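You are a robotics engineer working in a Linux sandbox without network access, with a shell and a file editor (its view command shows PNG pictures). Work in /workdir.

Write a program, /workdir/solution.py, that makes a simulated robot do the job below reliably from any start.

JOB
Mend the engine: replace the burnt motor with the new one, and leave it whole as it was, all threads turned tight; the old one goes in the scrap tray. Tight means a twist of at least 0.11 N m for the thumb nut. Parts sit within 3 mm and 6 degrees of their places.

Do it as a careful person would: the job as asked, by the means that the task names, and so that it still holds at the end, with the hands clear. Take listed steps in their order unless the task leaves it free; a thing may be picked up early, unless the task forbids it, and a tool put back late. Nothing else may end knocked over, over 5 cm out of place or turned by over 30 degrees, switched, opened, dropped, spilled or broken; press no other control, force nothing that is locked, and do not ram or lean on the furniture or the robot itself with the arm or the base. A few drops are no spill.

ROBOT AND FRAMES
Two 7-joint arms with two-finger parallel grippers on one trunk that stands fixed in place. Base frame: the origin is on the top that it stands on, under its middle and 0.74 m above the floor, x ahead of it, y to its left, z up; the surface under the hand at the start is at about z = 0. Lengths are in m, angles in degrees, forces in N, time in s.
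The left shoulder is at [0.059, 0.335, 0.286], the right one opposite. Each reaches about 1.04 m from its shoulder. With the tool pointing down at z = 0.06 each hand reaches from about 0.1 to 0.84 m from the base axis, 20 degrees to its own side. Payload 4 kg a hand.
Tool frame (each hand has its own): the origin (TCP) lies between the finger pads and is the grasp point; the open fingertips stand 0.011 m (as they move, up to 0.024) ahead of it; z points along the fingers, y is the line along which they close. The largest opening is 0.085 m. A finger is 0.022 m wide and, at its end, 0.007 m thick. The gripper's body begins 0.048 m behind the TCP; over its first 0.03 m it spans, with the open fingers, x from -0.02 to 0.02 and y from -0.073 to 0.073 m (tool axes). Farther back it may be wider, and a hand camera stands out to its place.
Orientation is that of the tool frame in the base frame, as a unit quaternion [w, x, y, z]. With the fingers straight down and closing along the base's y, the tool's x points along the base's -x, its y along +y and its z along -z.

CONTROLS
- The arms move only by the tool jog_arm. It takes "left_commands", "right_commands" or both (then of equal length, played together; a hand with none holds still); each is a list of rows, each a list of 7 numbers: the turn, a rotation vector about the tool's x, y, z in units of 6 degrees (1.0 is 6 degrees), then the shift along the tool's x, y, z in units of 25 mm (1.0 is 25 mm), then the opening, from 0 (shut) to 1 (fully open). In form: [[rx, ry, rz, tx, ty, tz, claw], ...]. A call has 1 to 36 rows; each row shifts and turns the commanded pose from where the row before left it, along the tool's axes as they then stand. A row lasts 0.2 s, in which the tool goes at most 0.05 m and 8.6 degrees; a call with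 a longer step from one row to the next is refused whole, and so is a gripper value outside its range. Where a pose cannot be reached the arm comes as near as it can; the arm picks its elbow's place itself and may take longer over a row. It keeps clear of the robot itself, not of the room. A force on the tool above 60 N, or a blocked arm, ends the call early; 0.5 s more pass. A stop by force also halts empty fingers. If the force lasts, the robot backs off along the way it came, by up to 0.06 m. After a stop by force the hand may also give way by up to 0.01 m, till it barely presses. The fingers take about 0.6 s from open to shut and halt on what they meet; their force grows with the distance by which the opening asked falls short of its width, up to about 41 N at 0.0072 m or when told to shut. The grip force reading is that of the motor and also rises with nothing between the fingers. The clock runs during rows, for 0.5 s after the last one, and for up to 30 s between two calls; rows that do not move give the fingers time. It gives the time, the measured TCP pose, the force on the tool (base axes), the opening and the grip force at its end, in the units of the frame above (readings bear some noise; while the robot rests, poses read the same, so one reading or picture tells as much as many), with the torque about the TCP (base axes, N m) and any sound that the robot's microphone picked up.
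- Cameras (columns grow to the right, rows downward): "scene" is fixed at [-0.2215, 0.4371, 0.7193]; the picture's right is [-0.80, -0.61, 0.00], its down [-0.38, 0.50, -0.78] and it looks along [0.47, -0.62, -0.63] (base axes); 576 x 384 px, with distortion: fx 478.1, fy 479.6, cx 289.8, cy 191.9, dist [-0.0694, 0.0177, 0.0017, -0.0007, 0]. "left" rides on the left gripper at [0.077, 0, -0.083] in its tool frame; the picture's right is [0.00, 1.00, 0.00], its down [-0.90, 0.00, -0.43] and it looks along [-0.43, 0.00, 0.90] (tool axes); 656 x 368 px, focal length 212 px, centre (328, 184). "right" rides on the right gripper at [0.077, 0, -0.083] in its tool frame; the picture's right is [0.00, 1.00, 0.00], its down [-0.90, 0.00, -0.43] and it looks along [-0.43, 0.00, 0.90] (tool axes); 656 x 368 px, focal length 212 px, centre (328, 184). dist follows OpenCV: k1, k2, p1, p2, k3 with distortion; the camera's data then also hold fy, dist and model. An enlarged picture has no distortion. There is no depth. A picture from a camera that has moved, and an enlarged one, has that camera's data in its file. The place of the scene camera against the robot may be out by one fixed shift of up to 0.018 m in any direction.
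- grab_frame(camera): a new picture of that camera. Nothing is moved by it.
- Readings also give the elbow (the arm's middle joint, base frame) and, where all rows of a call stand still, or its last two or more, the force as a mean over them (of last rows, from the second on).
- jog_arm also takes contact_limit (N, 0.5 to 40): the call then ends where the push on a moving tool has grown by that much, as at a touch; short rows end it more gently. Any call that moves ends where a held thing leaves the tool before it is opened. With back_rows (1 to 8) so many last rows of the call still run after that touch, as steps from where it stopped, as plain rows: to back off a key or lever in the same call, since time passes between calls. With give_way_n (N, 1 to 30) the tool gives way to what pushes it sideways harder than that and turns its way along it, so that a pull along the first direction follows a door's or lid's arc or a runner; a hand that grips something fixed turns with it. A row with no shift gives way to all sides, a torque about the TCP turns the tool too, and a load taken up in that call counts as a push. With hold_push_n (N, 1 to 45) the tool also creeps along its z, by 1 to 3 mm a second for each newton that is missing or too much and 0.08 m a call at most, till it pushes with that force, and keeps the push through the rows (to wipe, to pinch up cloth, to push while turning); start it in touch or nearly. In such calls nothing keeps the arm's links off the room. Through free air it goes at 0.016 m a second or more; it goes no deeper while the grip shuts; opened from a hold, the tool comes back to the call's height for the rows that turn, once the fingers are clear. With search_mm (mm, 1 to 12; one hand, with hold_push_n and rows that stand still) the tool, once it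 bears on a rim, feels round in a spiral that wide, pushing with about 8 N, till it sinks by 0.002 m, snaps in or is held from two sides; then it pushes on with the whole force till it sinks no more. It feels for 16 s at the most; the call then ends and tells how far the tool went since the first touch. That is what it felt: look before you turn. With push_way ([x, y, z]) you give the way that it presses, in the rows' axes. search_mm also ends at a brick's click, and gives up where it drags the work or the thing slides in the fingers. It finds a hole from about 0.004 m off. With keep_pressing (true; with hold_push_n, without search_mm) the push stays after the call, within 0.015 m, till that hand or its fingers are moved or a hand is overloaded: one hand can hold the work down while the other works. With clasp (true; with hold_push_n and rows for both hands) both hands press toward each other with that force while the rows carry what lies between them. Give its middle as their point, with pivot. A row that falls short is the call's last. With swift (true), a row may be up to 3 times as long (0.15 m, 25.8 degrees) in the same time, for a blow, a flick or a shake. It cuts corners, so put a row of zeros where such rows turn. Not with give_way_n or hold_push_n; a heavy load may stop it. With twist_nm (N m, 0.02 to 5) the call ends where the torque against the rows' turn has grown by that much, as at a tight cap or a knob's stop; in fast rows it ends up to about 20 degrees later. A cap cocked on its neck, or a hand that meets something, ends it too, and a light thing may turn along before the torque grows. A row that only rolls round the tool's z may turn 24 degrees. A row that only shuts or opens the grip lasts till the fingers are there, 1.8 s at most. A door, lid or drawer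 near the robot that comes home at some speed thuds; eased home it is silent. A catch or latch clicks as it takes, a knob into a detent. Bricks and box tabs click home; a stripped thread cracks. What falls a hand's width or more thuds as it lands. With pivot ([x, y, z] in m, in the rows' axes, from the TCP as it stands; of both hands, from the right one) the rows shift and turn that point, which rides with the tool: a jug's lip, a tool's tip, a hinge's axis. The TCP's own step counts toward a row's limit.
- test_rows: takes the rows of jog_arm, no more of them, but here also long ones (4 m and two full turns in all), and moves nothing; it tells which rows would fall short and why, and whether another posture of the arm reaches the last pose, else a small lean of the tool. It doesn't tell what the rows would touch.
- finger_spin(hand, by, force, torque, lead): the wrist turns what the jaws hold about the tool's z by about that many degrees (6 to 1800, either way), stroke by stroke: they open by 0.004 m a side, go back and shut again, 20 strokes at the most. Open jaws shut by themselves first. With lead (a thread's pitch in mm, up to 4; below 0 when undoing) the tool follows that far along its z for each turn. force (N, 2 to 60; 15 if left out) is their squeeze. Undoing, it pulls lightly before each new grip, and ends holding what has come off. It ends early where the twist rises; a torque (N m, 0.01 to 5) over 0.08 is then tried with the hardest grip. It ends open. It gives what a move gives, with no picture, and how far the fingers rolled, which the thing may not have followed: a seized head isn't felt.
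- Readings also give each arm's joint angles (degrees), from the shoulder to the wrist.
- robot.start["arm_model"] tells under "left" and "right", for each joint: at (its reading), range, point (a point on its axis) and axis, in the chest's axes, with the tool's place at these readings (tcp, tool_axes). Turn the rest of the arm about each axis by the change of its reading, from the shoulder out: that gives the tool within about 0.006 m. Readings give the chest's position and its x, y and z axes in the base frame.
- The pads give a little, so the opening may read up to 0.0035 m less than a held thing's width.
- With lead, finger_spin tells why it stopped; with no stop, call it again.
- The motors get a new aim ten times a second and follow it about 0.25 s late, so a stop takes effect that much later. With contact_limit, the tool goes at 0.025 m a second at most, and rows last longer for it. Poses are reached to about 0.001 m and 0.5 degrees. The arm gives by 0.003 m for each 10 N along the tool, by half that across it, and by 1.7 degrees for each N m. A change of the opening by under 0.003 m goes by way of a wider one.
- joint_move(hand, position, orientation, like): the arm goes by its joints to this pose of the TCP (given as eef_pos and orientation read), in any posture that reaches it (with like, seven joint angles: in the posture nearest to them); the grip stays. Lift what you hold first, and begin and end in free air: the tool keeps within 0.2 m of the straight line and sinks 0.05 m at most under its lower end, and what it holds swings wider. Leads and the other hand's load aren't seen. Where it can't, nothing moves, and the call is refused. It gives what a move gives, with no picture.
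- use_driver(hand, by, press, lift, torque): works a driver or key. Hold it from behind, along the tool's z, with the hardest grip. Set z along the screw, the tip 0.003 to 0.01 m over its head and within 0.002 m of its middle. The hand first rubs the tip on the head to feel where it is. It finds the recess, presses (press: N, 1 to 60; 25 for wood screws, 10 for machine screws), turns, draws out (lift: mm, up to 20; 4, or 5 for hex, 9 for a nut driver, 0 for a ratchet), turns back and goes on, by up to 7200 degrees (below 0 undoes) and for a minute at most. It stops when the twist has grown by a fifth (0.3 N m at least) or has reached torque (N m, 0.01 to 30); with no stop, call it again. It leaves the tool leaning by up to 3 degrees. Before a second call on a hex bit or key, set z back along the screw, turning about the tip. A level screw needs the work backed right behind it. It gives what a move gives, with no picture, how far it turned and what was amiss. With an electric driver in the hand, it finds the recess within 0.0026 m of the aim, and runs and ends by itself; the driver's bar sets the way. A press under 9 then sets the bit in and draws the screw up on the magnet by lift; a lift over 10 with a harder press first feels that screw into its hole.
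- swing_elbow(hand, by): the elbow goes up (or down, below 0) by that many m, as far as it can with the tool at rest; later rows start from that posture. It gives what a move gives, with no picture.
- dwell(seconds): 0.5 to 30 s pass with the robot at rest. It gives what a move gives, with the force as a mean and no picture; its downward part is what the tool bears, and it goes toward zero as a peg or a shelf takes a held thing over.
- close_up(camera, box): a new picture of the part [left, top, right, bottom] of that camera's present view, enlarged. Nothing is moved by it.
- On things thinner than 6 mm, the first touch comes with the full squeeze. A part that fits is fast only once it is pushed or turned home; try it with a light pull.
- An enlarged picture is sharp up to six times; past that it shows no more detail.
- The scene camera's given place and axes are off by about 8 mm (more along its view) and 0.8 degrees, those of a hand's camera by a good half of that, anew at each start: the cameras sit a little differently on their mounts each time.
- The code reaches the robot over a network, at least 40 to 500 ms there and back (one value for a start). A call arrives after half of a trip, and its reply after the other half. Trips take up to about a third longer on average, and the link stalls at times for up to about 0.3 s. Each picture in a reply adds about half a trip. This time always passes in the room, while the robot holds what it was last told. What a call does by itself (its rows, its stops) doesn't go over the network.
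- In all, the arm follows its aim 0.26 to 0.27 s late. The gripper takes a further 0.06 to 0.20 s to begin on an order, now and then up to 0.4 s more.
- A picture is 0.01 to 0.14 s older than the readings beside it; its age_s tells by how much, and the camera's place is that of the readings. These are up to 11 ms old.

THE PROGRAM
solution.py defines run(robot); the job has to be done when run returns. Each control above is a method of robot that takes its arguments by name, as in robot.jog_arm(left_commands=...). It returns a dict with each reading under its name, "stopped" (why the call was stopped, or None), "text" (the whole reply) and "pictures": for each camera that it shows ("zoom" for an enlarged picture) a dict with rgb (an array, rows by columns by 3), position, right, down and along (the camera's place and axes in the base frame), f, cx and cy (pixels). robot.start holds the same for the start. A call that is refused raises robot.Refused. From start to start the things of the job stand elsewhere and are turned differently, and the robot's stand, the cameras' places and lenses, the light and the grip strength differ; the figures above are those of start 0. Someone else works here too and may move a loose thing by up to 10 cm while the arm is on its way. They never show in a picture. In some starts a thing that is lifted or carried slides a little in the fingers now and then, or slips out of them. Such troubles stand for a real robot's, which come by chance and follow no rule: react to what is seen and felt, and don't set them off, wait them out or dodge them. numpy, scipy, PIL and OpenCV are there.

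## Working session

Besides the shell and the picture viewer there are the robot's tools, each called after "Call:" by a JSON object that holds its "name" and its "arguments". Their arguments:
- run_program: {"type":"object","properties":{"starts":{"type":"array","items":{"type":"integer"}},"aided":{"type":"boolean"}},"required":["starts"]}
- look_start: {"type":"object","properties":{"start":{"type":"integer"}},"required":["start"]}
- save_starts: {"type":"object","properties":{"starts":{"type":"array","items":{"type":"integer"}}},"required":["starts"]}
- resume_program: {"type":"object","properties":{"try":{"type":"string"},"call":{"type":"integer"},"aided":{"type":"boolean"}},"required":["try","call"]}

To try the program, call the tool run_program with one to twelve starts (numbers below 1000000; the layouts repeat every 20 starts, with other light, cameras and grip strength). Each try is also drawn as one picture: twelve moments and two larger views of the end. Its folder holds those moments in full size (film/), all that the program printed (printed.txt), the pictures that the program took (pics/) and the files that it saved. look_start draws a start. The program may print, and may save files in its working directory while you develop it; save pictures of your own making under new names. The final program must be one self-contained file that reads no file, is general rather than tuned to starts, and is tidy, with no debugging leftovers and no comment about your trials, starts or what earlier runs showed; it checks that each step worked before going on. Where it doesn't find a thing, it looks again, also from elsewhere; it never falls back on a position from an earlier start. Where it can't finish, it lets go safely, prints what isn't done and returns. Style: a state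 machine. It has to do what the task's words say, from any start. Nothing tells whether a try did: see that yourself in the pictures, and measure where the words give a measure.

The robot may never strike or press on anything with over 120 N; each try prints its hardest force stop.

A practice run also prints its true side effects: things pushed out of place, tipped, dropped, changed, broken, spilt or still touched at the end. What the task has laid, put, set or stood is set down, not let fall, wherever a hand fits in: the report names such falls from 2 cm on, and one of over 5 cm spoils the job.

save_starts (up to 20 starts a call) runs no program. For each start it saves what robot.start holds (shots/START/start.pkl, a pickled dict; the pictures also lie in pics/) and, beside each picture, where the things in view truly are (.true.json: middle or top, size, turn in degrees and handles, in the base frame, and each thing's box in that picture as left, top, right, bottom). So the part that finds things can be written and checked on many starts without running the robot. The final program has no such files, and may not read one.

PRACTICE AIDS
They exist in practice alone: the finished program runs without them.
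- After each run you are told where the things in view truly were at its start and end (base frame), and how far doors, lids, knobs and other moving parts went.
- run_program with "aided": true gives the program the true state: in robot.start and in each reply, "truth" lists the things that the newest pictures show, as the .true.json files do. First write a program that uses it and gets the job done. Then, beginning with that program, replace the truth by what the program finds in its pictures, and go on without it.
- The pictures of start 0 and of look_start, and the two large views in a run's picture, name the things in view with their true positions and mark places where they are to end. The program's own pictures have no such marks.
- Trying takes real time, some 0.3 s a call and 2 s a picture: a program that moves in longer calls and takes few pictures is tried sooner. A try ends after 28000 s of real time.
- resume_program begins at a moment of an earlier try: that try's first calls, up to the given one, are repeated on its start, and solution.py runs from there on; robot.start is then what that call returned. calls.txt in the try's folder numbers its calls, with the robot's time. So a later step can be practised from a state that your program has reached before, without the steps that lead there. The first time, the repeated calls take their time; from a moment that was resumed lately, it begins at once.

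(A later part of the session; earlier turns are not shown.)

```bash
cd /workdir && cat runs/029_start40/printed.txt | tail -30; cat dev/lg.sh; grep -n "STATE\|^[A-Z_]* " runs/029_start40/log.txt | head -5; wc -l runs/029_start40/log.txt; head -c 1500 runs/029_start40/log.txt
```

```text
#!/bin/bash
# lg.sh run from to : log lines between call numbers
awk -v a=$2 -v b=$3 '{ if (match($0,/#[0-9]+/)) n=substr($0,RSTART+1,RLENGTH-1)+0; if (n>=a && n<=b) print }' /workdir/runs/$1/log.txt | sed "s/ q\[[^]]*\] / /; s/ (left hand): the force on the tool changed by as much as was asked; the comm.*/ C/; s/ cpu.*//; s/'contact_limit'/cl/; s/'hold_push_n'/hp/; s/'twist_nm'/tw/; s/  */ /g; s/stopped in row/stop/; s/(left hand)//" | cut -c1-${4:-210}
1:FIND front nut #826 t 1569.3
2:    #829 1570.8 l 2r w85  at [267.9  58.1 238.5] [-269.4    0.    -0.2] f[1.0, 0.8, 0.1] tz-0.01 o85.4 q[107, 15, 67, 112, -16, 63, -123] 
3:  FIT locate front nut pics [830] n 72410 marks [0.35, 0.32, 0.32, 0.31] [209.3 144.1  16.9] yaw 0.1 tilt 180.0 | ERR [-5.7  4.1 -3.1] true yaw -38.0 tilt 90 cpu 2.4
4:  FIT locate front nut pics [830] n 4 marks [0.65, 0.5] [177.2  69.2 116.2] yaw -89.8 tilt 0.4 | ERR [0.2 0.2 2.2] true yaw 118.0 tilt 0 cpu 0.1
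5:  FIT locate front nut pics [830] n 4 marks [0.0] [176.3 -27.8 118.8] yaw -90.2 tilt 2.9 | ERR [ -0.7 -96.8   4.8] true yaw 118.0 tilt 0 cpu 0.0
710 runs/029_start40/log.txt
FIND front nut #826 t 1569.3
    #829 1570.8 l 2r w85  at [267.9  58.1 238.5] [-269.4    0.    -0.2] f[1.0, 0.8, 0.1] tz-0.01 o85.4 q[107, 15, 67, 112, -16, 63, -123] 
  FIT locate front nut pics [830] n 72410 marks [0.35, 0.32, 0.32, 0.31] [209.3 144.1  16.9] yaw 0.1 tilt 180.0 | ERR [-5.7  4.1 -3.1] true yaw -38.0 tilt 90 cpu 2.4
  FIT locate front nut pics [830] n 4 marks [0.65, 0.5] [177.2  69.2 116.2] yaw -89.8 tilt 0.4 | ERR [0.2 0.2 2.2] true yaw 118.0 tilt 0 cpu 0.1
  FIT locate front nut pics [830] n 4 marks [0.0] [176.3 -27.8 118.8] yaw -90.2 tilt 2.9 | ERR [ -0.7 -96.8   4.8] true yaw 118.0 tilt 0 cpu 0.0
    #833 1575.2 l 4r w85  at [258.8 143.2 168.8] [-270.     0.     0.2] f[-0.9, 0.0, 0.7] tz0.0 o85.4 q[100, 12, 67, 130, -16, 47, -112] 
    #837 1581.2 l 24r w85  at [258.7 145.7 164.7] [-89.9  -0.2  -0.2] f[0.3, -1.3, 0.2] tz-0.02 o85.4 q[69, 8, 30, 130, -5, 43, 54] 
  FIT locate front nut pics [834, 838] n 1898 marks [0.44, 0.44, 0.32, 0.31] [213.8 140.3  20.9] yaw -37.5 tilt 89.7 | ERR [-1.2  0.3  0.9] true yaw -38.0 tilt 90 cpu 2.8
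    #841 1587.1 l 9r w85  at [294.4 -70.3 127.1] [-89.7   0.2   0.2] f[0.1, 0.3, 0.5] tz-0.01 o85.4 q[75, 34, 24, 99, -17, 52, 45] 
    #845 1593.2 l 25r w85  at [293.7 -71.1 127.1] [-269.7    0.2   -0.3] f[-0.6, 0.0, 0.2] tz-0.04 o85.4 q[100, 49, 69, 100, -49, 68, -106] 
  FIT locate front nut pics [842, 846] n 1898 marks [0.19, 0.14, 0.13, 0.13] [253.1 -73.   15.7] yaw -88.9 tilt 79.3 | ERR [  76.1 -142.   -98.3] true yaw 118.0 
```

View /workdir/runs/029_start40/film.png

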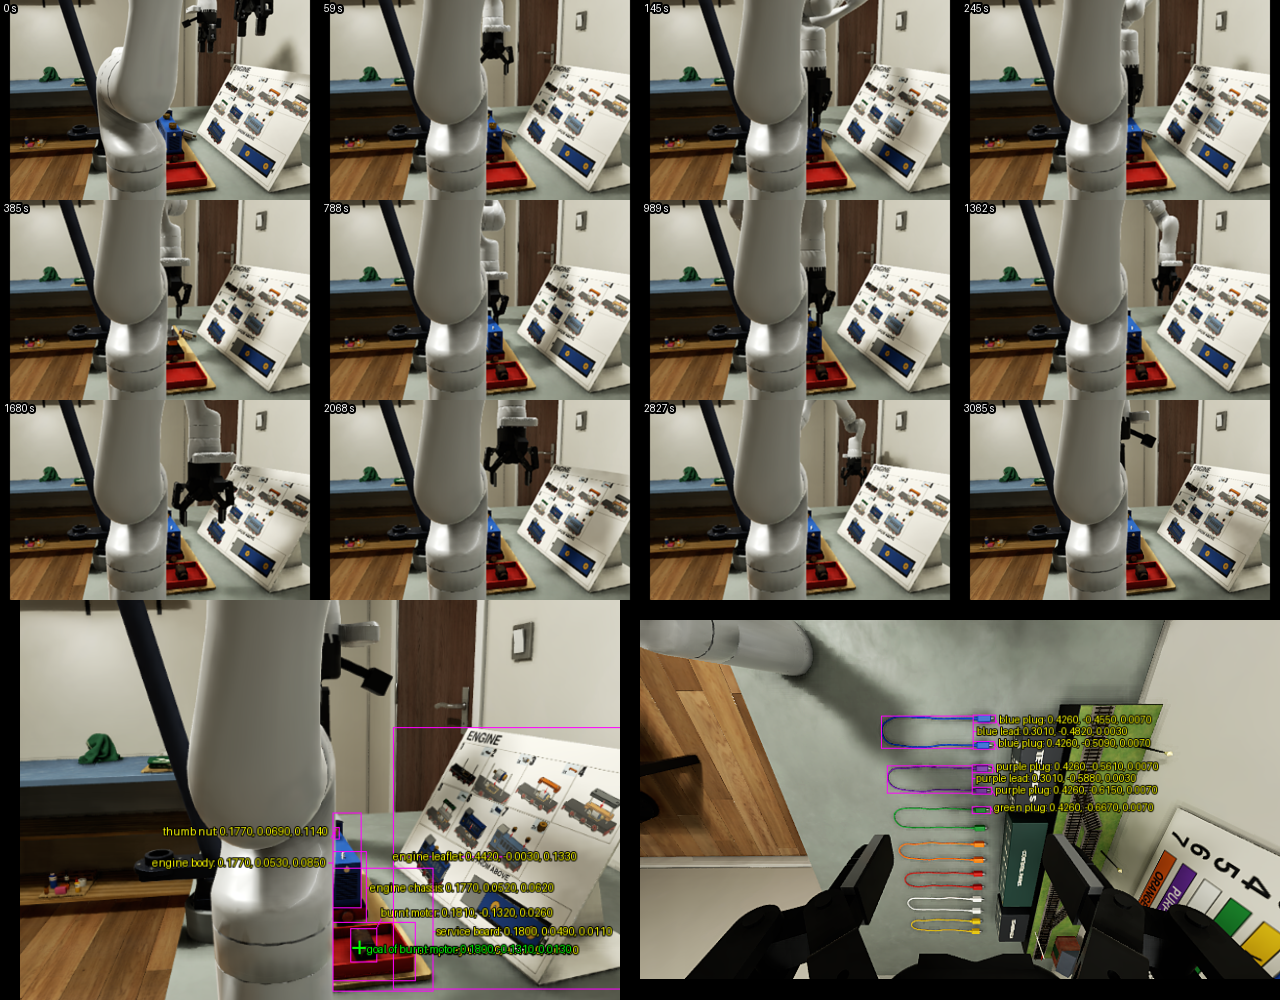

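```bash
cd /workdir && cat src/f_bench.py src/g_sight.py
```

```text
# ------------------------------------------------------------------- bench

CLEAR = 0.012          # gap kept from everything while travelling
CRUISE = 0.045         # height at which a load is carried where nothing is in the way
SPREAD = 0.016         # how much wider than a part the fingers open
NARROW = 0.007         # the same where there is little room
FLAT = (4, 4, 0.3, 0.3, 0.3, 4)
FREE = (4, 4, 4, 8, 8, 8)
UPRIGHT, ON_SIDE, OVERTURNED = [(0, 0, 0)], [(90, 0, 0), (-90, 0, 0)], [(180, 0, 0)]
ON_END, TIPPING = [(0, -90, 0), (0, 90, 0)], [(0, -76, 0), (0, 76, 0)]

# The line along which the fingers close, the width there, its middle, and how far
# the fingertips go past that middle; in the part's frame and in mm.
Grip = namedtuple('Grip', 'axis width middle overlap')
# The tool's pose in the part's frame, the width between the fingers, and whether
# the part can be fitted from this hold.
Hold = namedtuple('Hold', 'tool width ready')
Rest = namedtuple('Rest', 'pose steps')


class Thing:
    """Something on the bench.  Its pose is None while that is not known.

    rests are the ways in which it can lie, grouped by the number of times that it then
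    has to be turned over to stand upright.
    """

    def __init__(self, name, shape, colours='', rests=(UPRIGHT,), pose=None):
        self.name, self.shape, self.colours = name, shape, colours.split()
        self.rests = [Rest(self.grounded(twist([0, 0, 0, *rotation])), steps)
                      for steps, group in enumerate(rests) for rotation in group]
        self.pose, self.last = pose, None

    def grounded(self, pose):
        """The pose moved so that the thing lies on the level zero, over the origin."""
        x, y, _ = carry(pose, self.shape.centre)
        return shift(-x, -y, -self.shape.lowest(pose)) @ pose

    def middle(self, pose=None):
        return carry(self.pose if pose is None else pose, self.shape.centre)

    def rest_near(self, pose):
        return max(self.rests, key=lambda rest: rest.pose[2, :3] @ pose[2, :3])

    def guesses_at(self, places):
        """The poses in which it may be found at the places; on its end only if it was so before."""
        yaws = np.arange(0, 360, np.clip(np.degrees(0.0045 / self.shape.radius), 3, 12))
        return [lattice(places, yaws, rest.pose) for rest in self.rests
                if abs(rest.pose[2, 0]) < 0.5 or rest is self.rest_near(self.last)]

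    def guesses_near(self, radius):
        return [around(self.pose, radius, 4)]

    def settled(self, pose, level):
        """The pose on a level that is nearest to a pose and in which the thing lies still."""
        rest = self.rest_near(pose).pose
        return shift(*self.middle(pose)[:2], level, heading(pose @ inverse(rest))) @ rest

    def lose(self):
        if self.pose is not None:
            self.pose, self.last = None, self.pose


class Part(Thing):
    """A part of the engine.

    level is its place in the stack and home its pose in the engine's frame; spot is where
    it is laid aside if there is room, in the service board's frame.
    """

    def __init__(self, name, shape, colours, level, home, spot, grips, rests, reversible=False):
        super().__init__(name, shape, colours, rests)
        self.level, self.home, self.spot, self.grips = level, home, (*spot, 0), grips
        self.reversible = reversible
        self.fallen = False

    def can_fit_from(self, grip):
        return grip is self.grips[0]

    def setting(self, tool):
        """How the part is set down most nearly upright from a hold.

        Gives a cost, the rest that it comes to, and its pose as the fingers open.
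        """
        ways = []
        for rest in self.rests:
            hand = rest.pose @ tool
            pitch = np.degrees(np.arctan2(hand[2, 0], -hand[2, 2]))
            excess = pitch - np.clip(pitch, -35 if hand[2, 3] < 0.055 else -52, 52)
            cost = 90 * rest.steps + abs(excess) + 9 * max(abs(excess) - 15, 0) + 900 * max(abs(hand[2, 1]) - 0.2, 0)
            ways.append((cost, rest, -excess * hand[:3, 1]))
        cost, rest, tipping = min(ways, key=lambda way: way[0])
        return cost, rest, self.grounded(frame(axes=turn(tipping)) @ rest.pose)

    def holds(self, pose):
        """The ways to hold the part as it lies, with their costs, the most useful first."""
        ways = []
        for grip in self.grips:
            axis, middle = np.array(grip.axis, float), np.array(grip.middle) / 1000
            top = UP if abs(axis[2]) < 0.5 else np.array([1.0, 0, 0])
            backs = Rotation.from_rotvec(np.radians(np.arange(0, 360, 5))[:, None] * axis).apply(top)
            for back, side in product(backs[backs @ pose[2, :3] > 0.62], (-1, 1)):
                axes = np.c_[np.cross(back, side * axis), side * axis, -back]
                ready = self.can_fit_from(grip) and back[2] > 0.999
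                cost = 0 if ready else 100 + self.setting(frame(middle, axes))[0]
                cost += 20 * (1 - back @ pose[2, :3]) + 300 * abs(middle - self.shape.centre)[0] + (side > 0)
                ways.append((cost, grip, frame(middle, axes), ready))
        for cost, grip, tool, ready in sorted(ways, key=lambda way: way[0]):
            width, slant = grip.width / 1000, (pose @ tool)[2, 0]
            offsets = [0, 5, -5] + [7 * np.sign(slant), 9 * np.sign(slant)] * bool(abs(slant) > 0.4)
            for along, overlap in product(offsets, [*np.arange(grip.overlap, 2.5, -2)[:4], 2]):
                yield cost, Hold(tool @ shift(along / 1000, 0, overlap / 1000 - fingertip(width)), width, ready)


class Nut(Part):
    TURNS = 6.1

    def __init__(self, name, x, spot):
        grips = [Grip(turn((0, 0, yaw))[1], 22, (0, 0, 11), 9) for yaw in range(0, 180, 30)]
        on_rim = [turn((0, 0, yaw))[0] * 90 for yaw in range(0, 360, 30)]
        super().__init__(name, NUT, 'brass', 5, shift(x / 1000, 0, 0.106), spot,
                         grips + [Grip(UP, 16, (0, 0, 8), 7)], (UPRIGHT, on_rim, OVERTURNED))
        self.turns, self.tight = self.TURNS, False

    def guesses_at(self, places):
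        ways = [(0, 0), (180, 0), *product((60, 90), range(0, 360, 30))]
        return [lattice(places, [yaw], self.grounded(twist([0, 0, 0, lean, 0, 0]))) for lean, yaw in ways]

    def guesses_near(self, radius):
        """A loose nut looks much the same from either side, so both are tried."""
        overturned = self.pose @ twist([0, 0, 0.016, 180, 0, 0])
        return [around(self.pose, radius)] + [around(overturned, radius)] * (not self.turns)

    def can_fit_from(self, grip):
        return grip is not self.grips[-1]


def bar_grips(width, z, overlap):
    return [Grip((0, 1, 0), width, (x, 0, z), overlap) for x in (0, 22, -22, 42, -42)]


class Bench:
    """What stands where, and where there is room for the hand."""

    def __init__(self, hand):
        self.hand = hand
        across, along = (0, 1, 0), (1, 0, 0)
        motor_grips = [Grip(across, 24, (0, 0, 15), 7), Grip(along, 64, (-1, 0, 15), 6),
                       Grip(UP, 26, (0, 0, 13), 7)]
        self.burnt = Part('burnt motor', BURNT_MOTOR, 'dark', 0, shift(z=0.043), (-0.48, 0.15), motor_grips,
                          [UPRIGHT + ON_SIDE + OVERTURNED])
        self.motor = Part('new motor', NEW_MOTOR, 'blue brass', 0, shift(z=0.043), (-0.48, 0.15), motor_grips,
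                          (UPRIGHT, ON_SIDE, OVERTURNED))
        self.nuts = [Nut('front nut', STUD, (-0.36, 0.29)), Nut('rear nut', -STUD, (-0.36, 0.24))]
        self.body = Part('body', BODY, 'blue', 4, shift(z=0.043), (-0.455, 0.435),
                         [Grip(across, 42, (-31, 0, 50), 12.4), Grip(across, 42, (-31, 0, 13), 12.4),
                          Grip(UP, 63, (-31, 17, 31.5), 12), Grip(UP, 63, (-31, -17, 31.5), 12)],
                         (UPRIGHT, ON_END[:1], ON_SIDE + OVERTURNED))
        self.layers = [
            Part('clamp', CLAMP, 'orange', 1, shift(z=0.059), (-0.46, 0.23),
                 [*bar_grips(24, 12.5, 5.5), Grip(UP, 5, (0, 0, 12.5), 4),
                  Grip(across, 24, (47, 0, 4), 4), Grip(across, 24, (-47, 0, 4), 4)],
                 (UPRIGHT, ON_END, ON_SIDE + OVERTURNED), reversible=True),
            Part('ballast block', BALLAST, 'grey', 2, shift(z=0.074), (-0.46, 0.283),
                 [*bar_grips(34, 6, 4), Grip(UP, 12, (0, 0, 6), 4)],
                 (UPRIGHT, ON_END, ON_SIDE[:1]), reversible=True),
            Part('circuit board', CIRCUIT, 'green', 3, shift(z=0.086), (-0.46, 0.34),
                 bar_grips(30, 8, 6), (UPRIGHT, TIPPING, OVERTURNED), reversible=True),
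            self.body]
        self.stack = [self.motor, *self.layers, *self.nuts[::-1]]
        self.chassis = Thing('chassis', CHASSIS, 'dark')
        self.tray = Thing('scrap tray', TRAY, 'red')
        self.board = Thing('service board', SERVICE_BOARD)
        self.leaflet = Thing('leaflet', LEAFLET)
        self.wall = Thing('wall', WALL)
        self.robot = Thing('robot', ROBOT_FOOT, pose=np.eye(4))
        self.things = [self.robot, self.wall, self.leaflet, self.board, self.tray, self.chassis,
                       self.burnt, *self.stack]
        self.held, self.hold = None, None
        self.spare_room = None
        self.glimpses = []     # shapes and poses at which a lost thing may be

    def others(self, *left_out):
        return [(thing.shape, thing.pose) for thing in self.things
                if thing.pose is not None and thing is not self.held and thing not in left_out]

    def floor(self, places, *left_out):
        """The height of what a thing would lie on at each place."""
        bearers = self.others(self.leaflet, self.wall, self.robot, *left_out)
        return np.max([np.zeros(len(places)), *(shape.top(pose, places) for shape, pose in bearers)], 0)

    def vacant(self, places, thing):
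        """Whether each place is clear of the known things that look just like a thing."""
        twins = [thing.middle(pose) for shape, pose in self.others(thing) if shape is thing.shape]
        return np.all([np.ones(len(places), bool),
                       *(np.linalg.norm((places - twin)[:, :2], axis=1) > 0.015 for twin in twins)], 0)

    def home(self, part):
        return self.chassis.pose @ part.home

    def at_home(self, part):
        if part.pose is None or part is self.held:
            return False
        step = inverse(self.home(part)) @ part.pose
        angle = tilt(step) / 2 if part in self.nuts else np.linalg.norm(turn_of(step[:3, :3]))
        return np.hypot(*step[:2, 3]) < 0.0024 and abs(step[2, 3]) < 0.0017 and angle < 4

    def on_engine(self, part):
        if part.pose is None or part is self.held:
            return False
        x, y, z = carry(inverse(self.chassis.pose), part.middle())
        return -0.14 < x < 0.08 and abs(y) < 0.035 and z > 0.04

    def in_tray(self, part):
        if part.pose is None or self.tray.pose is None or part is self.held:
            return False
        x, y, z = carry(inverse(self.tray.pose), part.middle())
        return abs(x) < 0.033 and abs(y) < 0.042 and z < 0.022

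    def in_place(self, part):
        """Whether a part has been put where it is to end."""
        if part in self.nuts:
            return part.tight
        return not part.fallen and (self.in_tray(part) if part is self.burnt else self.at_home(part))

    def astray(self, part):
        """Whether a part lies overturned, or has fallen to where it may hide or hinder another."""
        if part.pose is None or part is self.held:
            return False
        return part.rest_near(part.pose).steps > 0 or part.fallen and not (
            self.bare(part, part.pose) and gap_between(part.shape, part.pose, self.others(part)) > 0.015)

    def laid(self, part, pose):
        return part.settled(pose, self.floor(part.middle(pose)[None], part)[0])

    def move_engine(self, pose):
        for part in (self.burnt, *self.stack):
            if self.on_engine(part):
                part.pose = pose @ inverse(self.chassis.pose) @ part.pose
        self.chassis.pose = pose

    @staticmethod
    def gap(shapes, others):
        return min(min(gap_between(shape, pose, others), shape.lowest(pose)) for shape, pose in shapes)

    def hand_room(self, tool, opening, others):
        return self.gap([(gripper(opening), tool), (WRIST, tool)], others)

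    def zones(self):
        """Spaces that the hand keeps out of where it can: the body may have come down askew on the studs."""
        zones = [(LEAFLET_ZONE, self.leaflet.pose), *self.glimpses]
        zones += [(ENGINE_ZONE, self.chassis.pose)] * (self.body.pose is None)
        return [(shape, pose) for shape, pose in zones if pose is not None]

    def room(self, tool, others):
        """The gap round the hand, with its load, at a pose."""
        least = self.hand_room(tool, max(self.hand.opening, self.hand.width), others)
        if self.held:
            least = min(least, self.gap([(self.held.shape, tool @ inverse(self.hold.tool))], others))
        return least

    def ways(self, goal):
        """Ways to a tool pose, as lists of poses; the shortest first, and with a load the lowest."""
        start, direct = self.hand.pose, self.hand.course([goal])
        *_, yaw, lean_x, lean_y = stance(direct[len(direct) // 2], self.hand.yaw)

        def gate(place):
            bearing = self.hand.bearing(pointing(place, yaw, (lean_x, lean_y)))
            return pointing(place, np.clip(yaw, bearing - 165, bearing + 165), (lean_x, lean_y))

        def ends(level):
            return [[raised(end, level - end[2, 3])] if level > end[2, 3] + 0.005 else [] for end in (start, goal)]

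        def cost(poses):
            places = np.array([pose[:3, 3] for pose in (start, *poses)])
            heights = (places[1:, 2] + places[:-1, 2]) / 2
            return np.linalg.norm(np.diff(places, axis=0), axis=1) @ (1 + 8 * heights * bool(self.held))

        ways, highest = [[goal]], max(start[2, 3], goal[2, 3])
        levels = [highest] + [z for z in (0.14, 0.2, 0.27, 0.38) if z > highest]
        if self.held:
            cruise = CRUISE + max(end[2, 3] - self.held.shape.lowest(end @ inverse(self.hold.tool))
                                  for end in (start, goal))
            first, last = ends(cruise)
            ways += [[*first, raised(pose, cruise - pose[2, 3]), *last, goal] for pose in direct[1:-1:2]]
            levels.append(cruise)
        for level in levels:
            first, last = ends(level)
            ways.append([*first, *last, goal])
            for middle in map(gate, product((0.2, 0.28, 0.36), (0.1, 0.25, 0.38, 0.5), [level])):
                ways += [[middle, goal]] + [[*first, middle, *last, goal]] * bool(first or last)
        return sorted(ways, key=cost)

    def routes(self, goal):
        """Those ways to a tool pose that are clear."""
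        groups = [self.others(), *([zone] for zone in self.zones())]
        margins = [min(CLEAR, self.room(self.hand.pose, group), self.room(goal, group)) - 0.002 for group in groups]
< truncated lines 300-377 >
...)
            pose = site @ rest.pose
            if self.bare(part, pose) and gap_between(part.shape, pose, others) >= 0.02 and \
                    self.can_let_go(site @ lying, others):
                if any(self.free_holds(part, pose, 99 + max(90 * rest.steps - 40, 0))):
                    yield site @ lying
                else:
                    awkward.append(site @ lying)
            if len(awkward) > 80:
                break
        yield from awkward

    def tray_places(self):
        """Poses in the scrap tray at which the held part can be let go."""
        lying, others = self.held.setting(self.hold.tool)[2], self.others()
        poses = [self.tray.pose @ shift(0, 0, 0.004, yaw) @ lying for yaw in (0, 180, 90, -90)]
        return [pose for pose in poses if self.can_let_go(pose, others)]


# ----------------------------------------------------------------- looking

class Worker:
    """The left hand at the bench: it travels, looks and measures."""

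    def __init__(self, robot):
        self.hand = Hand(robot, 'left')
        self.bench = Bench(self.hand)
        self.lens = Picture(robot.grab_frame(camera='left')['pictures']['left'])
        self.camera = inverse(self.hand.pose) @ self.lens.given
        self.mount, self.gain = np.eye(4), 1.0
        self.searches = []     # places that were searched in vain, and from where
        self.shunned = []      # tool poses on the way to which the hand was stopped

    def slipped(self):
        return self.hand.opening < 0.5 * self.bench.hold.width

    def back_off(self):
        """Rises till the hand and its load stand clear of everything, with the elbow up."""
        heights = np.arange(0, 0.15, 0.005)
        rooms = []
        for height in heights:
            rooms.append(min(self.bench.room(raised(self.hand.pose, height), self.bench.others()), CLEAR))
            if rooms[-1] == CLEAR:
                break
        if np.argmax(rooms):
            start = self.hand.pose
            stopped = self.hand.go(raised(start, heights[np.argmax(rooms)]), step=0.005, contact_limit=7)
            if stopped and self.bench.held and not self.slipped():
                self.hand.go(start, step=0.005, contact_limit=7)
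                raise Stuck('it does not lift')
            if stopped:
                raise Trouble(f'the hand did not rise ({stopped})')
        self.hand.raise_elbow()

    def withdraw(self):
        self.hand.go(self.bench.hover(self.hand.pose), step=0.005, contact_limit=7)

    def route(self, goal, *further):
        """A clear way to a pose that the arm can follow, and go on from; or None."""
        routes = islice(self.bench.routes(goal), 8)
        return next((poses for poses in routes if self.hand.can_reach(*poses, *further)), None)

    def travel(self, goal, width=None):
        self.back_off()
        if width is not None:
            self.hand.width = min(width, WIDEST)
        route = self.route(goal)
        if route is None and self.hand.contorted():
            self.straighten_arm()
            route = self.route(goal)
        if route is None:
            raise Trouble('there is no clear way for the hand')
        self.hand.reach(*route)

    def straighten_arm(self):
        if self.hand.contorted():
            self.back_off()
            route = self.route(self.hand.untwisting_pose())
            if route:
                self.hand.reach(*route)
                with suppress(Trouble):
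                    self.hand.untwist()

    def first_in_reach(self, choices, tool_for):
        """The first of the choices whose tool pose the hand can come to; or None."""
        self.back_off()
        tried = []
        for choice in choices:
            tool = tool_for(choice)
            if count_near(tool, self.shunned, 0.004) < 2 and not count_near(tool, tried, 0.02):
                if self.route(self.bench.hover(tool), tool):
                    return choice
                tried.append(tool)
                if len(tried) > 15:
                    break
        return None

    def look(self, points, margin=0.015):
        """A picture of the part of the view that holds the points."""
        self.lens.pose = self.hand.pose @ self.camera @ self.mount
        size, pixels = self.lens.size, self.lens.project(points)
        margin *= self.lens.pixels_per_metre(points.mean(0))
        low, high = np.clip([pixels.min(0) - margin, pixels.max(0) + margin], 0, size)
        span = size * np.clip(((high - low) / size).max(), 0.2, 1)
        corner = np.clip((low + high - span) / 2, 0, size - span)
        reply = self.hand.call('close_up', camera='left', box=[round(v) for v in (*corner, *corner + span)])
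        return Picture(reply['pictures']['zoom'], self.mount, [(gripper(self.hand.opening), self.hand.pose)], self.gain)

    def look_at(self, thing, margin=0.015):
        return self.look(carry(thing.pose, thing.shape.points), margin)

    def viewpoint(self, point, heights, eyes=()):
        """The nearest tool pose from which a point is seen, and not as from any of the eyes."""
        bench, hand = self.bench, self.hand
        self.back_off()
        others, choices = bench.others(), []
        top = np.r_[point[:2], max(point[2], bench.floor(point[None])[0] + 0.005)]
        for yaw, height, ahead, aside in product(range(0, 360, 45), heights, (0, -0.04, 0.04), (0.05, -0.05)):
            tool = shift(*point, yaw=heading(bench.board.pose) + yaw) @ pointing((ahead, aside, height), 0)
            swing = abs(stance(tool, hand.bearing(tool))[3] - hand.yaw)
            cost = apart(tool, hand.pose)[0] + 0.001 * swing + 3 * height + 2 * abs(ahead) + 0.05 * (yaw % 180 > 0)
            choices.append((cost, tool))
        for _, tool in sorted(choices, key=lambda choice: choice[0]):
            eye = carry(tool, self.camera[:3, 3])
            if hand.handy(tool) and \
                    all(unit(eye - point) @ unit(other - point) < 0.91 for other in eyes) and \
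                    not any(shape.hides(pose, top[None], eye)[0] for shape, pose in others) and \
                    bench.hand_room(tool, WIDEST, others + bench.zones()) >= CLEAR and self.route(tool):
                return tool
        return None

    def two_views(self, points, margin=0.015):
        middle, pictures = (points.min(0) + points.max(0)) / 2, []
        for _ in range(2):
            tool = self.viewpoint(middle, (0.11, 0.15, 0.2, 0.26), [picture.eye for picture in pictures])
            if tool is None:
                raise NoView('there is no place to look from')
            self.travel(tool, WIDEST)
            pictures.append(self.look(points, margin))
        return pictures

    def fits(self, thing, guesses, pictures, freedom, **options):
        """The best matches of a thing to the pictures, as (mark, pose) pairs."""
        for picture in pictures:
            picture.blockers = picture.own_blockers + self.bench.others(thing)
        return best_of(thing.shape, guesses, pictures, freedom, **options) or [(0.0, None)]

    def confirm(self, thing, pictures, freedom=FLAT, radius=0.018):
        """Measures a thing close to where it is taken to be; tells whether it is there."""
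        mark, pose = self.fits(thing, [thing.pose[None], *thing.guesses_near(radius)], pictures, freedom, keep=2)[0]
        if mark >= SURE:
            self.place(thing, pose)
        return mark >= SURE

    def place(self, thing, pose):
        if thing is self.bench.chassis:
            self.bench.move_engine(pose)
        else:
            thing.pose = pose

    def locate(self, thing, places, pictures, freedom, blur, leeway):
        """Matches of a thing that lies at one of the places or sits on the studs, the best first.

        leeway is how deep a match may cut into other things.
        """
        bench = self.bench
        guesses = thing.guesses_at(np.c_[places[:, :2], bench.floor(places, thing)][bench.vacant(places, thing)])
        found = [(mark, pose) for mark, pose in self.fits(thing, guesses, pictures, freedom, blur=blur, keep=4, tries=60)
                 if mark and gap_between(thing.shape, pose, bench.others(thing)) > -leeway]
        for part in (bench.burnt, *bench.stack):
            seat = part.middle(bench.home(part))
            if part.shape is thing.shape and np.linalg.norm((places - seat)[:, :2], axis=1).min() < 0.04:
                found += self.fits(thing, self.perches(part), pictures, FREE, blur=blur, keep=2)
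        return sorted(((mark, pose) for mark, pose in found if mark and bench.vacant(thing.middle(pose)[None], thing)),
                      key=lambda pair: -pair[0])

    def perches(self, part):
        """Poses of a part over its seat: hanging on the studs, or come down askew on them."""
        home = self.bench.home(part)
        lifts = np.arange(0, STUD_TIP + 0.003 - home[2, 3], 0.003)
        guesses = [np.array([raised(home, lift) for lift in lifts])]
        if part in self.bench.layers:
            offsets = list(product(np.arange(-6, 7) * 0.005, np.arange(-2, 3) * 0.005, lifts[::2]))
            places, yaws = carry(home, part.shape.centre + offsets), heading(home) + np.arange(-12, 13, 3)
            guesses += [lattice(places, yaws, twist([0, 0, 0, 0, pitch, 0]) @ shift(*-part.shape.centre))
                        for pitch in range(-24, 25, 6)]
        return guesses

    def sightings(self, thing, picture, centre, radius):
        """Poses at which a picture seems to show a thing, the most likely first."""
        places = disc(centre, radius, 0.004)
        places[:, 2] = self.bench.floor(places, thing) + 0.012
        picture.blockers = picture.own_blockers + self.bench.others(thing)
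        places = places[picture.clear(places)]
        likeness = np.max([picture.likeness(colour) for colour in thing.colours], 0)
        tinted = places[picture.sample(likeness, picture.project(places)) > 0.4]
        if not len(tinted):
            return []
        places = places[cKDTree(tinted[:, :2]).query(places[:, :2])[0] < 0.022]
        poses = []
        for mark, pose in self.locate(thing, places, [picture], FLAT, 0.003, 0.0125):
            if mark >= LIKELY and all(np.linalg.norm(thing.middle(pose) - thing.middle(seen)) > 0.01 for seen in poses):
                poses.append(pose)
        return poses

    def inspect(self, thing, pose):
        """Takes a close look at a sighting from two sides; gives a mark and a pose."""
        pictures = self.two_views(carry(pose, thing.shape.points), 0.025)
        found = self.locate(thing, disc(thing.middle(pose), 0.015, 0.003), pictures, FREE, 0.002, 0.008)
        if not found or found[0][0] < SURE:
            return 0.0, None
        mark, pose = found[0]
        if getattr(thing, 'reversible', False):
            pose = min(pose, pose @ shift(yaw=180), key=lambda way: apart(way, thing.last)[1])
        return mark, self.levelled(thing, pose, pictures)

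    def levelled(self, thing, pose, pictures):
        """The pose laid flat on what is under it, if the pictures agree with that."""
        least = match(thing.shape, pose, pictures) - 0.1
        for level in np.unique(self.bench.floor(carry(pose, thing.shape.points), thing).round(4)):
            flat = thing.settled(pose, level)
            if abs(thing.middle(flat)[2] - thing.middle(pose)[2]) < 0.0025 and apart(pose, flat)[1] < 9:
                flat = refine(thing.shape, flat, pictures, FLAT, 0.001)
                if match(thing.shape, flat, pictures) > least:
                    return flat
        return pose

    def search(self, thing):
        """Searches round the place where a thing was last, and then all over the bench."""
        last = thing.middle(thing.last)
        lookouts = carry(self.bench.board.pose,
                         [(-0.15, 0, 0), (0, 0.1, 0), (0.1, 0, 0), (-0.35, 0.15, 0), (-0.43, 0.35, 0)])
        checked, best = [], (0.0, None)
        self.bench.glimpses = [(thing.shape, thing.last)]
        for centre in [last * (1, 1, 0), *sorted(lookouts, key=lambda place: np.linalg.norm(place - last))]:
            eyes = [eye for place, eye in self.searches if np.linalg.norm(place - centre) < 0.05]
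            tool = self.viewpoint(centre, (0.24, 0.3, 0.36), eyes)
            if tool is None:
                continue
            self.travel(tool, WIDEST)
            picture = self.look(disc(centre, 0.15, 0.03))
            self.searches.append((centre, picture.eye))
            sightings = self.sightings(thing, picture, centre, 0.2)[:4]
            self.bench.glimpses += [(thing.shape, pose) for pose in sightings]
            for pose in sightings:
                if best[0] < CERTAIN and all(np.linalg.norm(thing.middle(pose) - place) > 0.015 for place in checked):
                    checked.append(thing.middle(pose))
                    with suppress(NoView):
                        best = max(best, self.inspect(thing, pose), key=lambda pair: pair[0])
            if best[0] > (SURE + CERTAIN) / 2:
                break
        if best[0] < SURE:
            raise Trouble(f'the {thing.name} is not to be seen')
        thing.pose, self.bench.glimpses = best[1], []
        self.searches.clear()

    def seatings(self, part, pads, play):
        """Matches of the held part as it was taken, and slid by up to play or turned between the pads."""
        pictures = [self.look_at(part, play)]
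        slides = np.array([shift(x, 0, z) for x in np.arange(-play, play + 0.001, 0.002)
                           for z in np.arange(-0.004, 0.015, 0.002)])
        guesses = [pads @ slides @ twist([0, 0, 0, 0, pitch, 0]) @ inverse(pads) @ part.pose
                   for pitch in (0, -5, 5, -10, 10, -17, 17, -25, 25, -35, 35)]
        same = self.fits(part, [part.pose[None]], pictures, (0.7, 0.1, 0.1, 0.1, 0.2, 0.1), blur=0.001, pivot=pads)
        moved = self.fits(part, [part.pose[None], *guesses], pictures, (3, 0.4, 3, 0.5, 5, 0.7), keep=1, pivot=pads)
        return same + [(mark - 0.03 - min(np.dot(slid(pads, part.pose, pose), (5, 0.008)), 0.15), pose)
                       for mark, pose in moved if mark >= SURE]

    def check_hold(self):
        """Measures how the held part sits in the fingers; tells whether it has stayed put."""
        part, hold, hand = self.bench.held, self.bench.hold, self.hand
        part.pose, pads = hand.pose @ inverse(hold.tool), hand.pose @ shift(z=0.014)
        found = self.seatings(part, pads, 0.012)
        if part in (self.bench.motor, *self.bench.layers) and all(mark < CERTAIN for mark, _ in found):
            found += self.seatings(part, pads, part.shape.radius + 0.01)
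        mark, pose = max(found, key=lambda pair: pair[0])
        distance, angle = slid(pads, part.pose, pose)
        ready = hold.ready and mark >= LIKELY and distance < 0.015 and angle < 10
        part.pose, self.bench.hold = pose, Hold(inverse(pose) @ hand.pose, hold.width, ready)
        return distance < 0.002 and angle < 2 and ready == hold.ready
```

```bash
cd /workdir && cat src/h_job.py
```

```text
# ----------------------------------------------------------- state machine

TIGHT = 0.18           # N m, with a margin over what the job asks for
STROKE = 340           # how far the wrist turns a nut before it takes a new grip
MOST_VISITS = 14       # to one state, for one part


class State(Enum):
    SURVEY = auto()
    PLAN = auto()
    FIND = auto()
    MEASURE = auto()
    UNSCREW = auto()
    PICK = auto()
    MAKE_ROOM = auto()
    LAY_ASIDE = auto()
    SCRAP = auto()
    FIT = auto()
    SCREW_DOWN = auto()
    TIGHTEN = auto()
    CHECK = auto()
    RECOVER = auto()
    GIVE_UP = auto()
    DONE = auto()


class Job(Worker):
    """Each state has a method of its name, which gives the next state."""

    def __init__(self, robot):
        super().__init__(robot)
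        self.idle_hand = Hand(robot, 'right')
        self.part = None
        self.surveyed = False
        self.engine_measured = True
        self.put_off = set()   # parts that lie astray, but cannot be got at yet
        self.visits = Counter()

    def run(self):
        state = State.SURVEY
        while state is not State.DONE:
            state = self.step(state)

    def step(self, state):
        self.visits[state, self.part] += 1
        if self.visits[state, self.part] > MOST_VISITS and state not in (State.PLAN, State.GIVE_UP):
            state = State.GIVE_UP
        try:
            return getattr(self, state.name.lower())()
        except Trouble as trouble:
            print(f'{state.name}{", " + self.part.name if self.part else ""}: {trouble}')
            return State.RECOVER

    def survey(self):
        """Clears the right hand away, finds the things and learns how the camera sits and sees."""
        bench, hand = self.bench, self.hand
        for arm, goal in ((self.idle_hand, pointing((0.38, -0.5, 0.38), 90)), (hand, self.overview_pose())):
            arm.reach(raised(arm.pose, max(0.38 - arm.pose[2, 3], 0)), goal)
        self.mount, self.gain, table = np.eye(4), 1.0, disc((0.3, 0, 0), 0.3, 0.1)
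        self.gain = np.clip(WHITE / (np.percentile(self.look(table).rgb, 99, (0, 1)) + 1), 1, 6)
        overview = self.look(table)
        engine = self.sight_engine(overview)
        views = []
        for place, yaw in (((0, 0.05, 0.18), -90), ((-0.05, 0.05, 0.28), 0), ((0, -0.04, 0.18), 90),
                           ((-0.05, -0.02, 0.17), 0), ((-0.02, 0, 0.27), -90)):
            hand.reach(engine @ pointing(place, yaw))
            picture = self.look(carry(engine, NUT_TOPS), 0.035)
            views.append((picture, sight_nuts(picture, engine)))
        self.mount, bench.chassis.pose = calibrate([view for view in views if view[1] is not None], engine)
        for part in (bench.burnt, *bench.stack[1:]):
            part.pose = bench.home(part)
        overview.pose = overview.given @ self.mount
        self.sight_leaflet(overview, bench.chassis.pose)
        bench.board.pose = bench.chassis.pose
        if not self.confirm(bench.board, [overview], radius=0.06):
            raise Trouble('the service board is not to be seen')
        bench.wall.pose = bench.board.pose
        bench.motor.last = bench.board.pose @ shift(-0.18)
        bench.tray.pose = bench.board.pose @ shift(0.149, 0, 0.009)
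        if not self.confirm(bench.tray, [overview]):
            bench.tray.lose()
        self.travel(bench.board.pose @ pointing((-0.46, 0.27, 0.26), 0))
        bench.spare_room = self.look(disc(carry(bench.board.pose, (-0.45, 0.3, 0)), 0.21, 0.03))
        self.surveyed = True
        return State.PLAN

    def overview_pose(self):
        """A high pose to look over the bench from; another one at each visit."""
        x, y = ((0.25, 0.03), (0.23, -0.08), (0.27, 0.12))[(self.visits[State.SURVEY, None] - 1) % 3]
        return pointing((x, y, 0.36), 180)

    @staticmethod
    def sight_engine(picture):
        places = disc((0.2, 0, 0.106), 0.25, 0.005)
        blue = picture.sample(picture.likeness('blue'), picture.project(places)) > 0.5
        guesses = lattice(places[blue] * (1, 1, 0), range(0, 360, 4))
        found = best_of(ENGINE, [guesses], [picture], (5, 5, 5, 1, 1, 4), 0.003, 4)
        if not found or found[0][0] < SURE:
            raise Trouble('the engine is not to be seen')
        return shift(*found[0][1][:2, 3], 0, heading(found[0][1]))

    def sight_leaflet(self, picture, engine):
        guesses = lattice(disc((0.45, 0, 0), 0.17, 0.008), range(-126, -53, 2))
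        corners = (inverse(engine) @ guesses @ np.array([[-0.21, -0.096, 0, 1], [0.21, -0.096, 0, 1]]).T)[:, 1]
        found = best_of(LEAFLET, [guesses[corners.mean(1) > 0.1]], [picture], (10, 10, 1, 0.3, 0.3, 3), 0.006, 12)
        if not found or found[0][0] < LIKELY:
            raise Trouble('the leaflet is not to be seen')
        self.bench.leaflet.pose = found[0][1]
        self.confirm(self.bench.leaflet, [picture])

    def unfinished(self):
        """The parts that have yet to go to their final places, in their order."""
        return [part for part in (self.bench.burnt, *self.bench.stack) if not self.bench.in_place(part)]

    def plan(self):
        bench = self.bench
        if not self.surveyed:
            return State.SURVEY
        lost = [thing for thing in bench.things if thing.pose is None]
        if lost:
            self.part = bench.held or lost[-1]
            return State.LAY_ASIDE if bench.held else State.FIND
        due = next(iter(self.unfinished()), None)
        covers = [part for part in bench.stack if due and bench.on_engine(part) and part.level > due.level
                  and (due is not bench.burnt or bench.on_engine(due))]
        stray = next((part for part in bench.stack if bench.astray(part) and part not in self.put_off), None)
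        self.part = bench.held or stray or max(covers[::-1], key=lambda part: part.level, default=due)
        if bench.held:
            if bench.held is bench.burnt:
                return State.SCRAP
            return State.FIT if bench.held is due and bench.hold.ready and not covers else State.LAY_ASIDE
        if self.part is None:
            return State.CHECK
        if self.part in bench.nuts and self.part.turns > 0:
            return State.UNSCREW if covers else State.SCREW_DOWN
        if self.part is due and due is not bench.burnt and not self.engine_measured:
            return State.MEASURE
        return State.PICK

    def find(self):
        self.search(self.part)
        return State.PLAN

    def measure(self):
        """Measures the chassis, and the part that has just been put on it."""
        bench, part = self.bench, self.part
        span = carry(bench.chassis.pose, list(product((-0.062, 0.062), (-0.025, 0.025), (0.043, 0.122))))
        pictures = self.two_views(span, 0.005)
        if not self.confirm(bench.chassis, pictures, (2, 2, 0.2, 0.1, 0.1, 2), 0.009):
            raise Trouble('the chassis is not where it was')
        self.engine_measured = True
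        if bench.on_engine(part) and not self.confirm(part, pictures, (3, 3, 3, 2, 1.2, 4), 0.009):
            part.lose()
        return State.PLAN

    def come_over(self, part, tool, opening):
        """Brings the hand in front of a part and looks whether it is still there."""
        self.travel(self.bench.hover(tool), opening)
        if not self.confirm(part, [self.look_at(part)]):
            part.lose()
            raise Trouble('it is not where it was')

    def pick(self):
        self.straighten_arm()
        return self.take(SPREAD, 0.0012) or self.take(NARROW, 0.0005) or State.MAKE_ROOM

    def take(self, spread, margin):
        """Picks the part up with the fingers spread so far; gives None if there is no room for that."""
        bench, hand, part = self.bench, self.hand, self.part
        before = part.pose
        hold = self.first_in_reach(bench.free_holds(part, before, spread=spread, margin=margin),
                                   lambda hold: before @ hold.tool)
        if hold is None:
            return None
        self.come_over(part, before @ hold.tool, hold.width + spread)
        if apart(before, part.pose)[0] > 0.005:
            return State.PLAN
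        tool = part.pose @ hold.tool
        if hand.go(tool, step=0.005, contact_limit=6):
            self.shunned.append(tool)
            part.lose()
            raise Trouble('the fingers met something on the way in')
        hand.settle(tool, 0.001)
        hand.grip(0)
        if abs(hand.opening + 0.001 - hold.width) > 0.0035:
            hand.grip(hold.width + spread)
            self.shunned.append(tool)
            part.lose()
            raise Trouble('the fingers did not close on it')
        x, _, z = (inverse(tool) @ hand.pose)[:3, 3]
        self.engine_measured &= not bench.on_engine(part)
        self.put_off.discard(part)
        bench.held, bench.hold, part.fallen = part, hold._replace(tool=hold.tool @ shift(x, 0, z)), False
        self.back_off()
        self.check_grip()
        if part in bench.layers:
            self.check_hold()
        return State.PLAN

    def make_room(self):
        """Takes away what lies beside a part, leaves the part till it is due, or drags it into the open."""
        bench, hand, part = self.bench, self.hand, self.part
        neighbour = bench.neighbour_in_the_way(part)
        if neighbour:
            self.part = neighbour
            return State.PICK
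        if bench.astray(part) and part not in self.put_off:
            self.put_off.add(part)
            return State.PLAN
        drag = None
        if self.visits[State.MAKE_ROOM, part] % 3 and not bench.on_engine(part):
            drag = self.first_in_reach(bench.drags(part), lambda drag: drag[0])
        if drag is None:
            if self.take(NARROW, -0.004):
                return State.PLAN
            part.fallen = False
            part.lose()
            raise Trouble('there is no way to take hold of it')
        tool, step = drag
        self.come_over(part, tool, 0)
        if hand.go(raised(tool, -0.008), step=0.003, contact_limit=4):
            hand.go(shift(*step) @ hand.pose, step=0.002, hold_push_n=6)
            part.pose = shift(*step) @ part.pose
        self.withdraw()
        part.lose()
        return State.PLAN

    def check_grip(self):
        if self.slipped():
            raise Trouble('it has slipped out of the fingers')

    def bring(self, pose):
        """Carries the held part to a pose; tells whether it still sits as it did."""
        self.travel(pose @ self.bench.hold.tool)
        self.check_grip()
        return self.check_hold()

    def let_go(self):
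        bench, hand = self.bench, self.hand
        bench.held.pose = hand.pose @ inverse(bench.hold.tool)
        hand.grip(hand.opening + SPREAD)
        bench.held = None

    def set_down(self, places):
        """Sets the held part down at the first of the places that the arm can reach."""
        bench, hand, part = self.bench, self.hand, self.part
        pose = self.first_in_reach(places, lambda pose: pose @ bench.hold.tool)
        if pose is None:
            raise Trouble('there is no place to set it down')
        if not self.bring(raised(pose, 0.035)):
            return State.PLAN
        tool = pose @ bench.hold.tool
        touched = hand.go(raised(tool, 0.006), step=0.005, contact_limit=5) or \
            hand.go(raised(tool, -0.012), step=0.002, contact_limit=4)
        self.check_grip()
        if not touched or hand.pose[2, 3] > tool[2, 3] + 0.008:
            self.shunned.append(tool)
            raise Trouble('it did not come down on what was to bear it')
        self.let_go()
        part.pose = bench.laid(part, part.pose)
        self.withdraw()
        if not self.confirm(part, [self.look_at(part)]):
            part.lose()
        return State.PLAN

    def lay_aside(self):
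        return self.set_down(self.bench.free_places())

    def scrap(self):
        bench = self.bench
        places = bench.tray_places()
        if not places:
            return State.LAY_ASIDE
        self.travel(raised(places[0], 0.08) @ bench.hold.tool)
        self.check_grip()
        if not self.confirm(bench.tray, [self.look_at(bench.tray)]):
            bench.tray.lose()
            raise Trouble('the scrap tray is not where it was')
        return self.set_down(bench.tray_places())

    def fit(self):
        """Lowers the held part over the studs, or into the motor's seat."""
        bench, hand, part = self.bench, self.hand, self.part
        seat, play = bench.home(part), 0.001
        if part in bench.nuts:
            wound_up = hand.bearing(seat @ bench.hold.tool) + STROKE / 2
            seat = raised(seat, Nut.TURNS * PITCH) @ shift(yaw=wound_up - heading(seat @ bench.hold.tool))
            play = 0.0017
        above = raised(seat, STUD_TIP + 0.014 - seat[2, 3])
        if not self.bring(above):
            return State.PLAN
        self.engine_measured = False
        tool = seat @ bench.hold.tool
        start = raised(tool, 0.008) if part is bench.motor else raised(above, -0.009) @ bench.hold.tool
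        if not hand.go(start, step=0.005, contact_limit=5):
            hand.settle(start)
        if not self.lower(tool[2, 3], play):
            bench.hold = bench.hold._replace(ready=self.visits[State.FIT, part] % 2 == 1)
            raise Trouble('it does not go down to its seat')
        if part in bench.nuts:
            bench.held, part.pose, part.turns = None, seat, 0.0
            part.turns += hand.roll(STROKE, 15, PITCH, twist_nm=0.08, hold_push_n=3) / 360 + 0.01
            return State.SCREW_DOWN
        self.let_go()
        return State.MEASURE

    def lower(self, height, play):
        """Lowers the load to a height, feeling for the way where it catches."""
        hand = self.hand
        for _ in range(4):
            hand.go(raised(hand.pose, height - 0.004 - hand.pose[2, 3]), step=0.003, contact_limit=5)
            caught = hand.pose[2, 3]
            if caught > height + play:
                hand.feel_in()
            self.check_grip()
            if hand.pose[2, 3] < height + (2 * play if caught - hand.pose[2, 3] < 0.0005 else play):
                return True
        return False

    def over_nut(self, nut, wind):
        """The tool pose for turning a nut on its stud, with the wrist wound by an angle."""
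        lift = max(Nut.TURNS - nut.turns, 0) * PITCH
        place = (*nut.pose[:2, 3], nut.home[2, 3] + lift + 0.002 + fingertip(0.022))
        return pointing(place, self.hand.bearing(pointing(place, 0)) + wind)

    def take_nut(self, nut, wind):
        """Takes a new grip on a nut that is on its stud."""
        hand = self.hand
        if apart(hand.pose, self.over_nut(nut, wind))[0] > 0.008:
            self.come_over(nut, self.over_nut(nut, wind), 0.022 + SPREAD)
            if hand.go(self.over_nut(nut, wind), step=0.005, contact_limit=6):
                raise Trouble('the fingers met something on the way in')
        else:
            hand.grip(0.031)
            hand.roll(hand.yaw - hand.bearing(hand.pose) - wind, 22)
        hand.settle(self.over_nut(nut, wind), 0.001)
        hand.grip(0.015)
        if not 0.0185 < hand.opening < 0.025:
            hand.grip(0.038)
            nut.lose()
            nut.turns = 0.0
            raise Trouble('the fingers did not close on it')

    def unscrew(self):
        bench, hand, nut = self.bench, self.hand, self.part
        self.engine_measured = nut.tight = False
        for _ in range(12):
            self.take_nut(nut, -STROKE / 2)
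            turns = nut.turns - hand.roll(-STROKE, 20, PITCH) / 360
            nut.turns = max(turns, 0.01)
            if turns < -0.2:
                hand.grip(0)
                gripped = hand.pose
                if not hand.go(raised(gripped, 0.008), step=0.0012, contact_limit=3.5):
                    foot = nut.home[2, 3] + Nut.TURNS * PITCH
                    nut.pose, nut.turns = shift(*gripped[:2, 3], foot, heading(gripped)), 0.0
                    bench.held, bench.hold = nut, Hold(inverse(nut.pose) @ gripped, 0.022, False)
                    self.back_off()
                    self.check_grip()
                    return State.PLAN
        raise Trouble('it does not come off')

    def screw_down(self):
        hand, nut = self.hand, self.part
        stops = 0
        while nut.turns < Nut.TURNS + 3:
            self.take_nut(nut, STROKE / 2)
            press = {'hold_push_n': 3} if nut.turns < 1.5 else {}
            angle = hand.roll(STROKE, 15, PITCH, twist_nm=0.08, **press)
            nut.turns += angle / 360
            if angle < STROKE - 10:
                stops += 1
                if nut.turns > Nut.TURNS - 0.4:
                    return State.TIGHTEN
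                if stops > 3:
                    print(f'The {nut.name} binds before it is down.')
                    return State.UNSCREW
        print(f'The {nut.name} does not come down.')
        nut.turns = 0.01
        return State.UNSCREW

    def tighten(self):
        nut = self.part
        nut.turns = Nut.TURNS
        self.take_nut(nut, 60)
        if not any(self.hand.tighten(TIGHT) for _ in range(3)):
            raise Trouble('it does not get tight')
        self.hand.grip(0.038)
        nut.pose, nut.tight = self.bench.home(nut), True
        return State.MEASURE

    def check(self):
        """Looks over the finished engine and the tray, and takes the hand away."""
        bench = self.bench
        for things in ((bench.body, *bench.nuts), (bench.tray, bench.burnt)):
            pictures = self.two_views(np.vstack([carry(thing.pose, thing.shape.points) for thing in things]), 0.005)
            for thing in things:
                if not self.confirm(thing, pictures):
                    thing.lose()
                    raise Trouble(f'the {thing.name} is not where it was')
        if self.unfinished():
            return State.PLAN
        self.travel(raised(self.hand.pose, max(0.3 - self.hand.pose[2, 3], 0)))
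        print('The engine is mended, both nuts are tight and the burnt motor is in the scrap tray.')
        return State.DONE

    def recover(self):
        """Finds out whether the part is still held, lets go of it if it is caught, and gets the hand clear."""
        bench, hand = self.bench, self.hand
        hand.grip(hand.width)
        if bench.held and self.slipped():
            bench.held.pose = hand.pose @ inverse(bench.hold.tool)
            bench.held.lose()
            bench.held.fallen, bench.held, self.engine_measured = True, None, False
        elif not bench.held and hand.width < hand.opening - 0.002:
            hand.grip(hand.opening + SPREAD)
        if not bench.held and self.surveyed:
            self.withdraw()
        try:
            self.back_off()
        except Stuck:
            part = bench.held
            self.let_go()
            part.lose()
            raise
        self.straighten_arm()
        return State.PLAN

    def give_up(self):
        """Sets down what is held, takes the hand away and tells what is left to do."""
        bench, hand = self.bench, self.hand
        for action in (self.lay_aside, self.lay_aside, self.put_straight_down):
            try:
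                if bench.held:
                    action()
            except Trouble as trouble:
                print(trouble)
        try:
            hand.grip(hand.opening + SPREAD)
            hand.go(raised(hand.pose, max(0.25 - hand.pose[2, 3], 0)), step=0.005, contact_limit=7)
        except Trouble as trouble:
            print(trouble)
        if not self.surveyed:
            print('Not done: nothing has been changed.')
            return State.DONE
        for part in self.unfinished():
            print(f'Not done: the {part.name} is not known to be {"scrapped" if part is bench.burnt else "fitted"}.')
        return State.DONE

    def put_straight_down(self):
        self.hand.go(raised(self.hand.pose, -self.hand.pose[2, 3]), step=0.004, contact_limit=5)
        self.let_go()


def run(robot):
    Job(robot).run()
```

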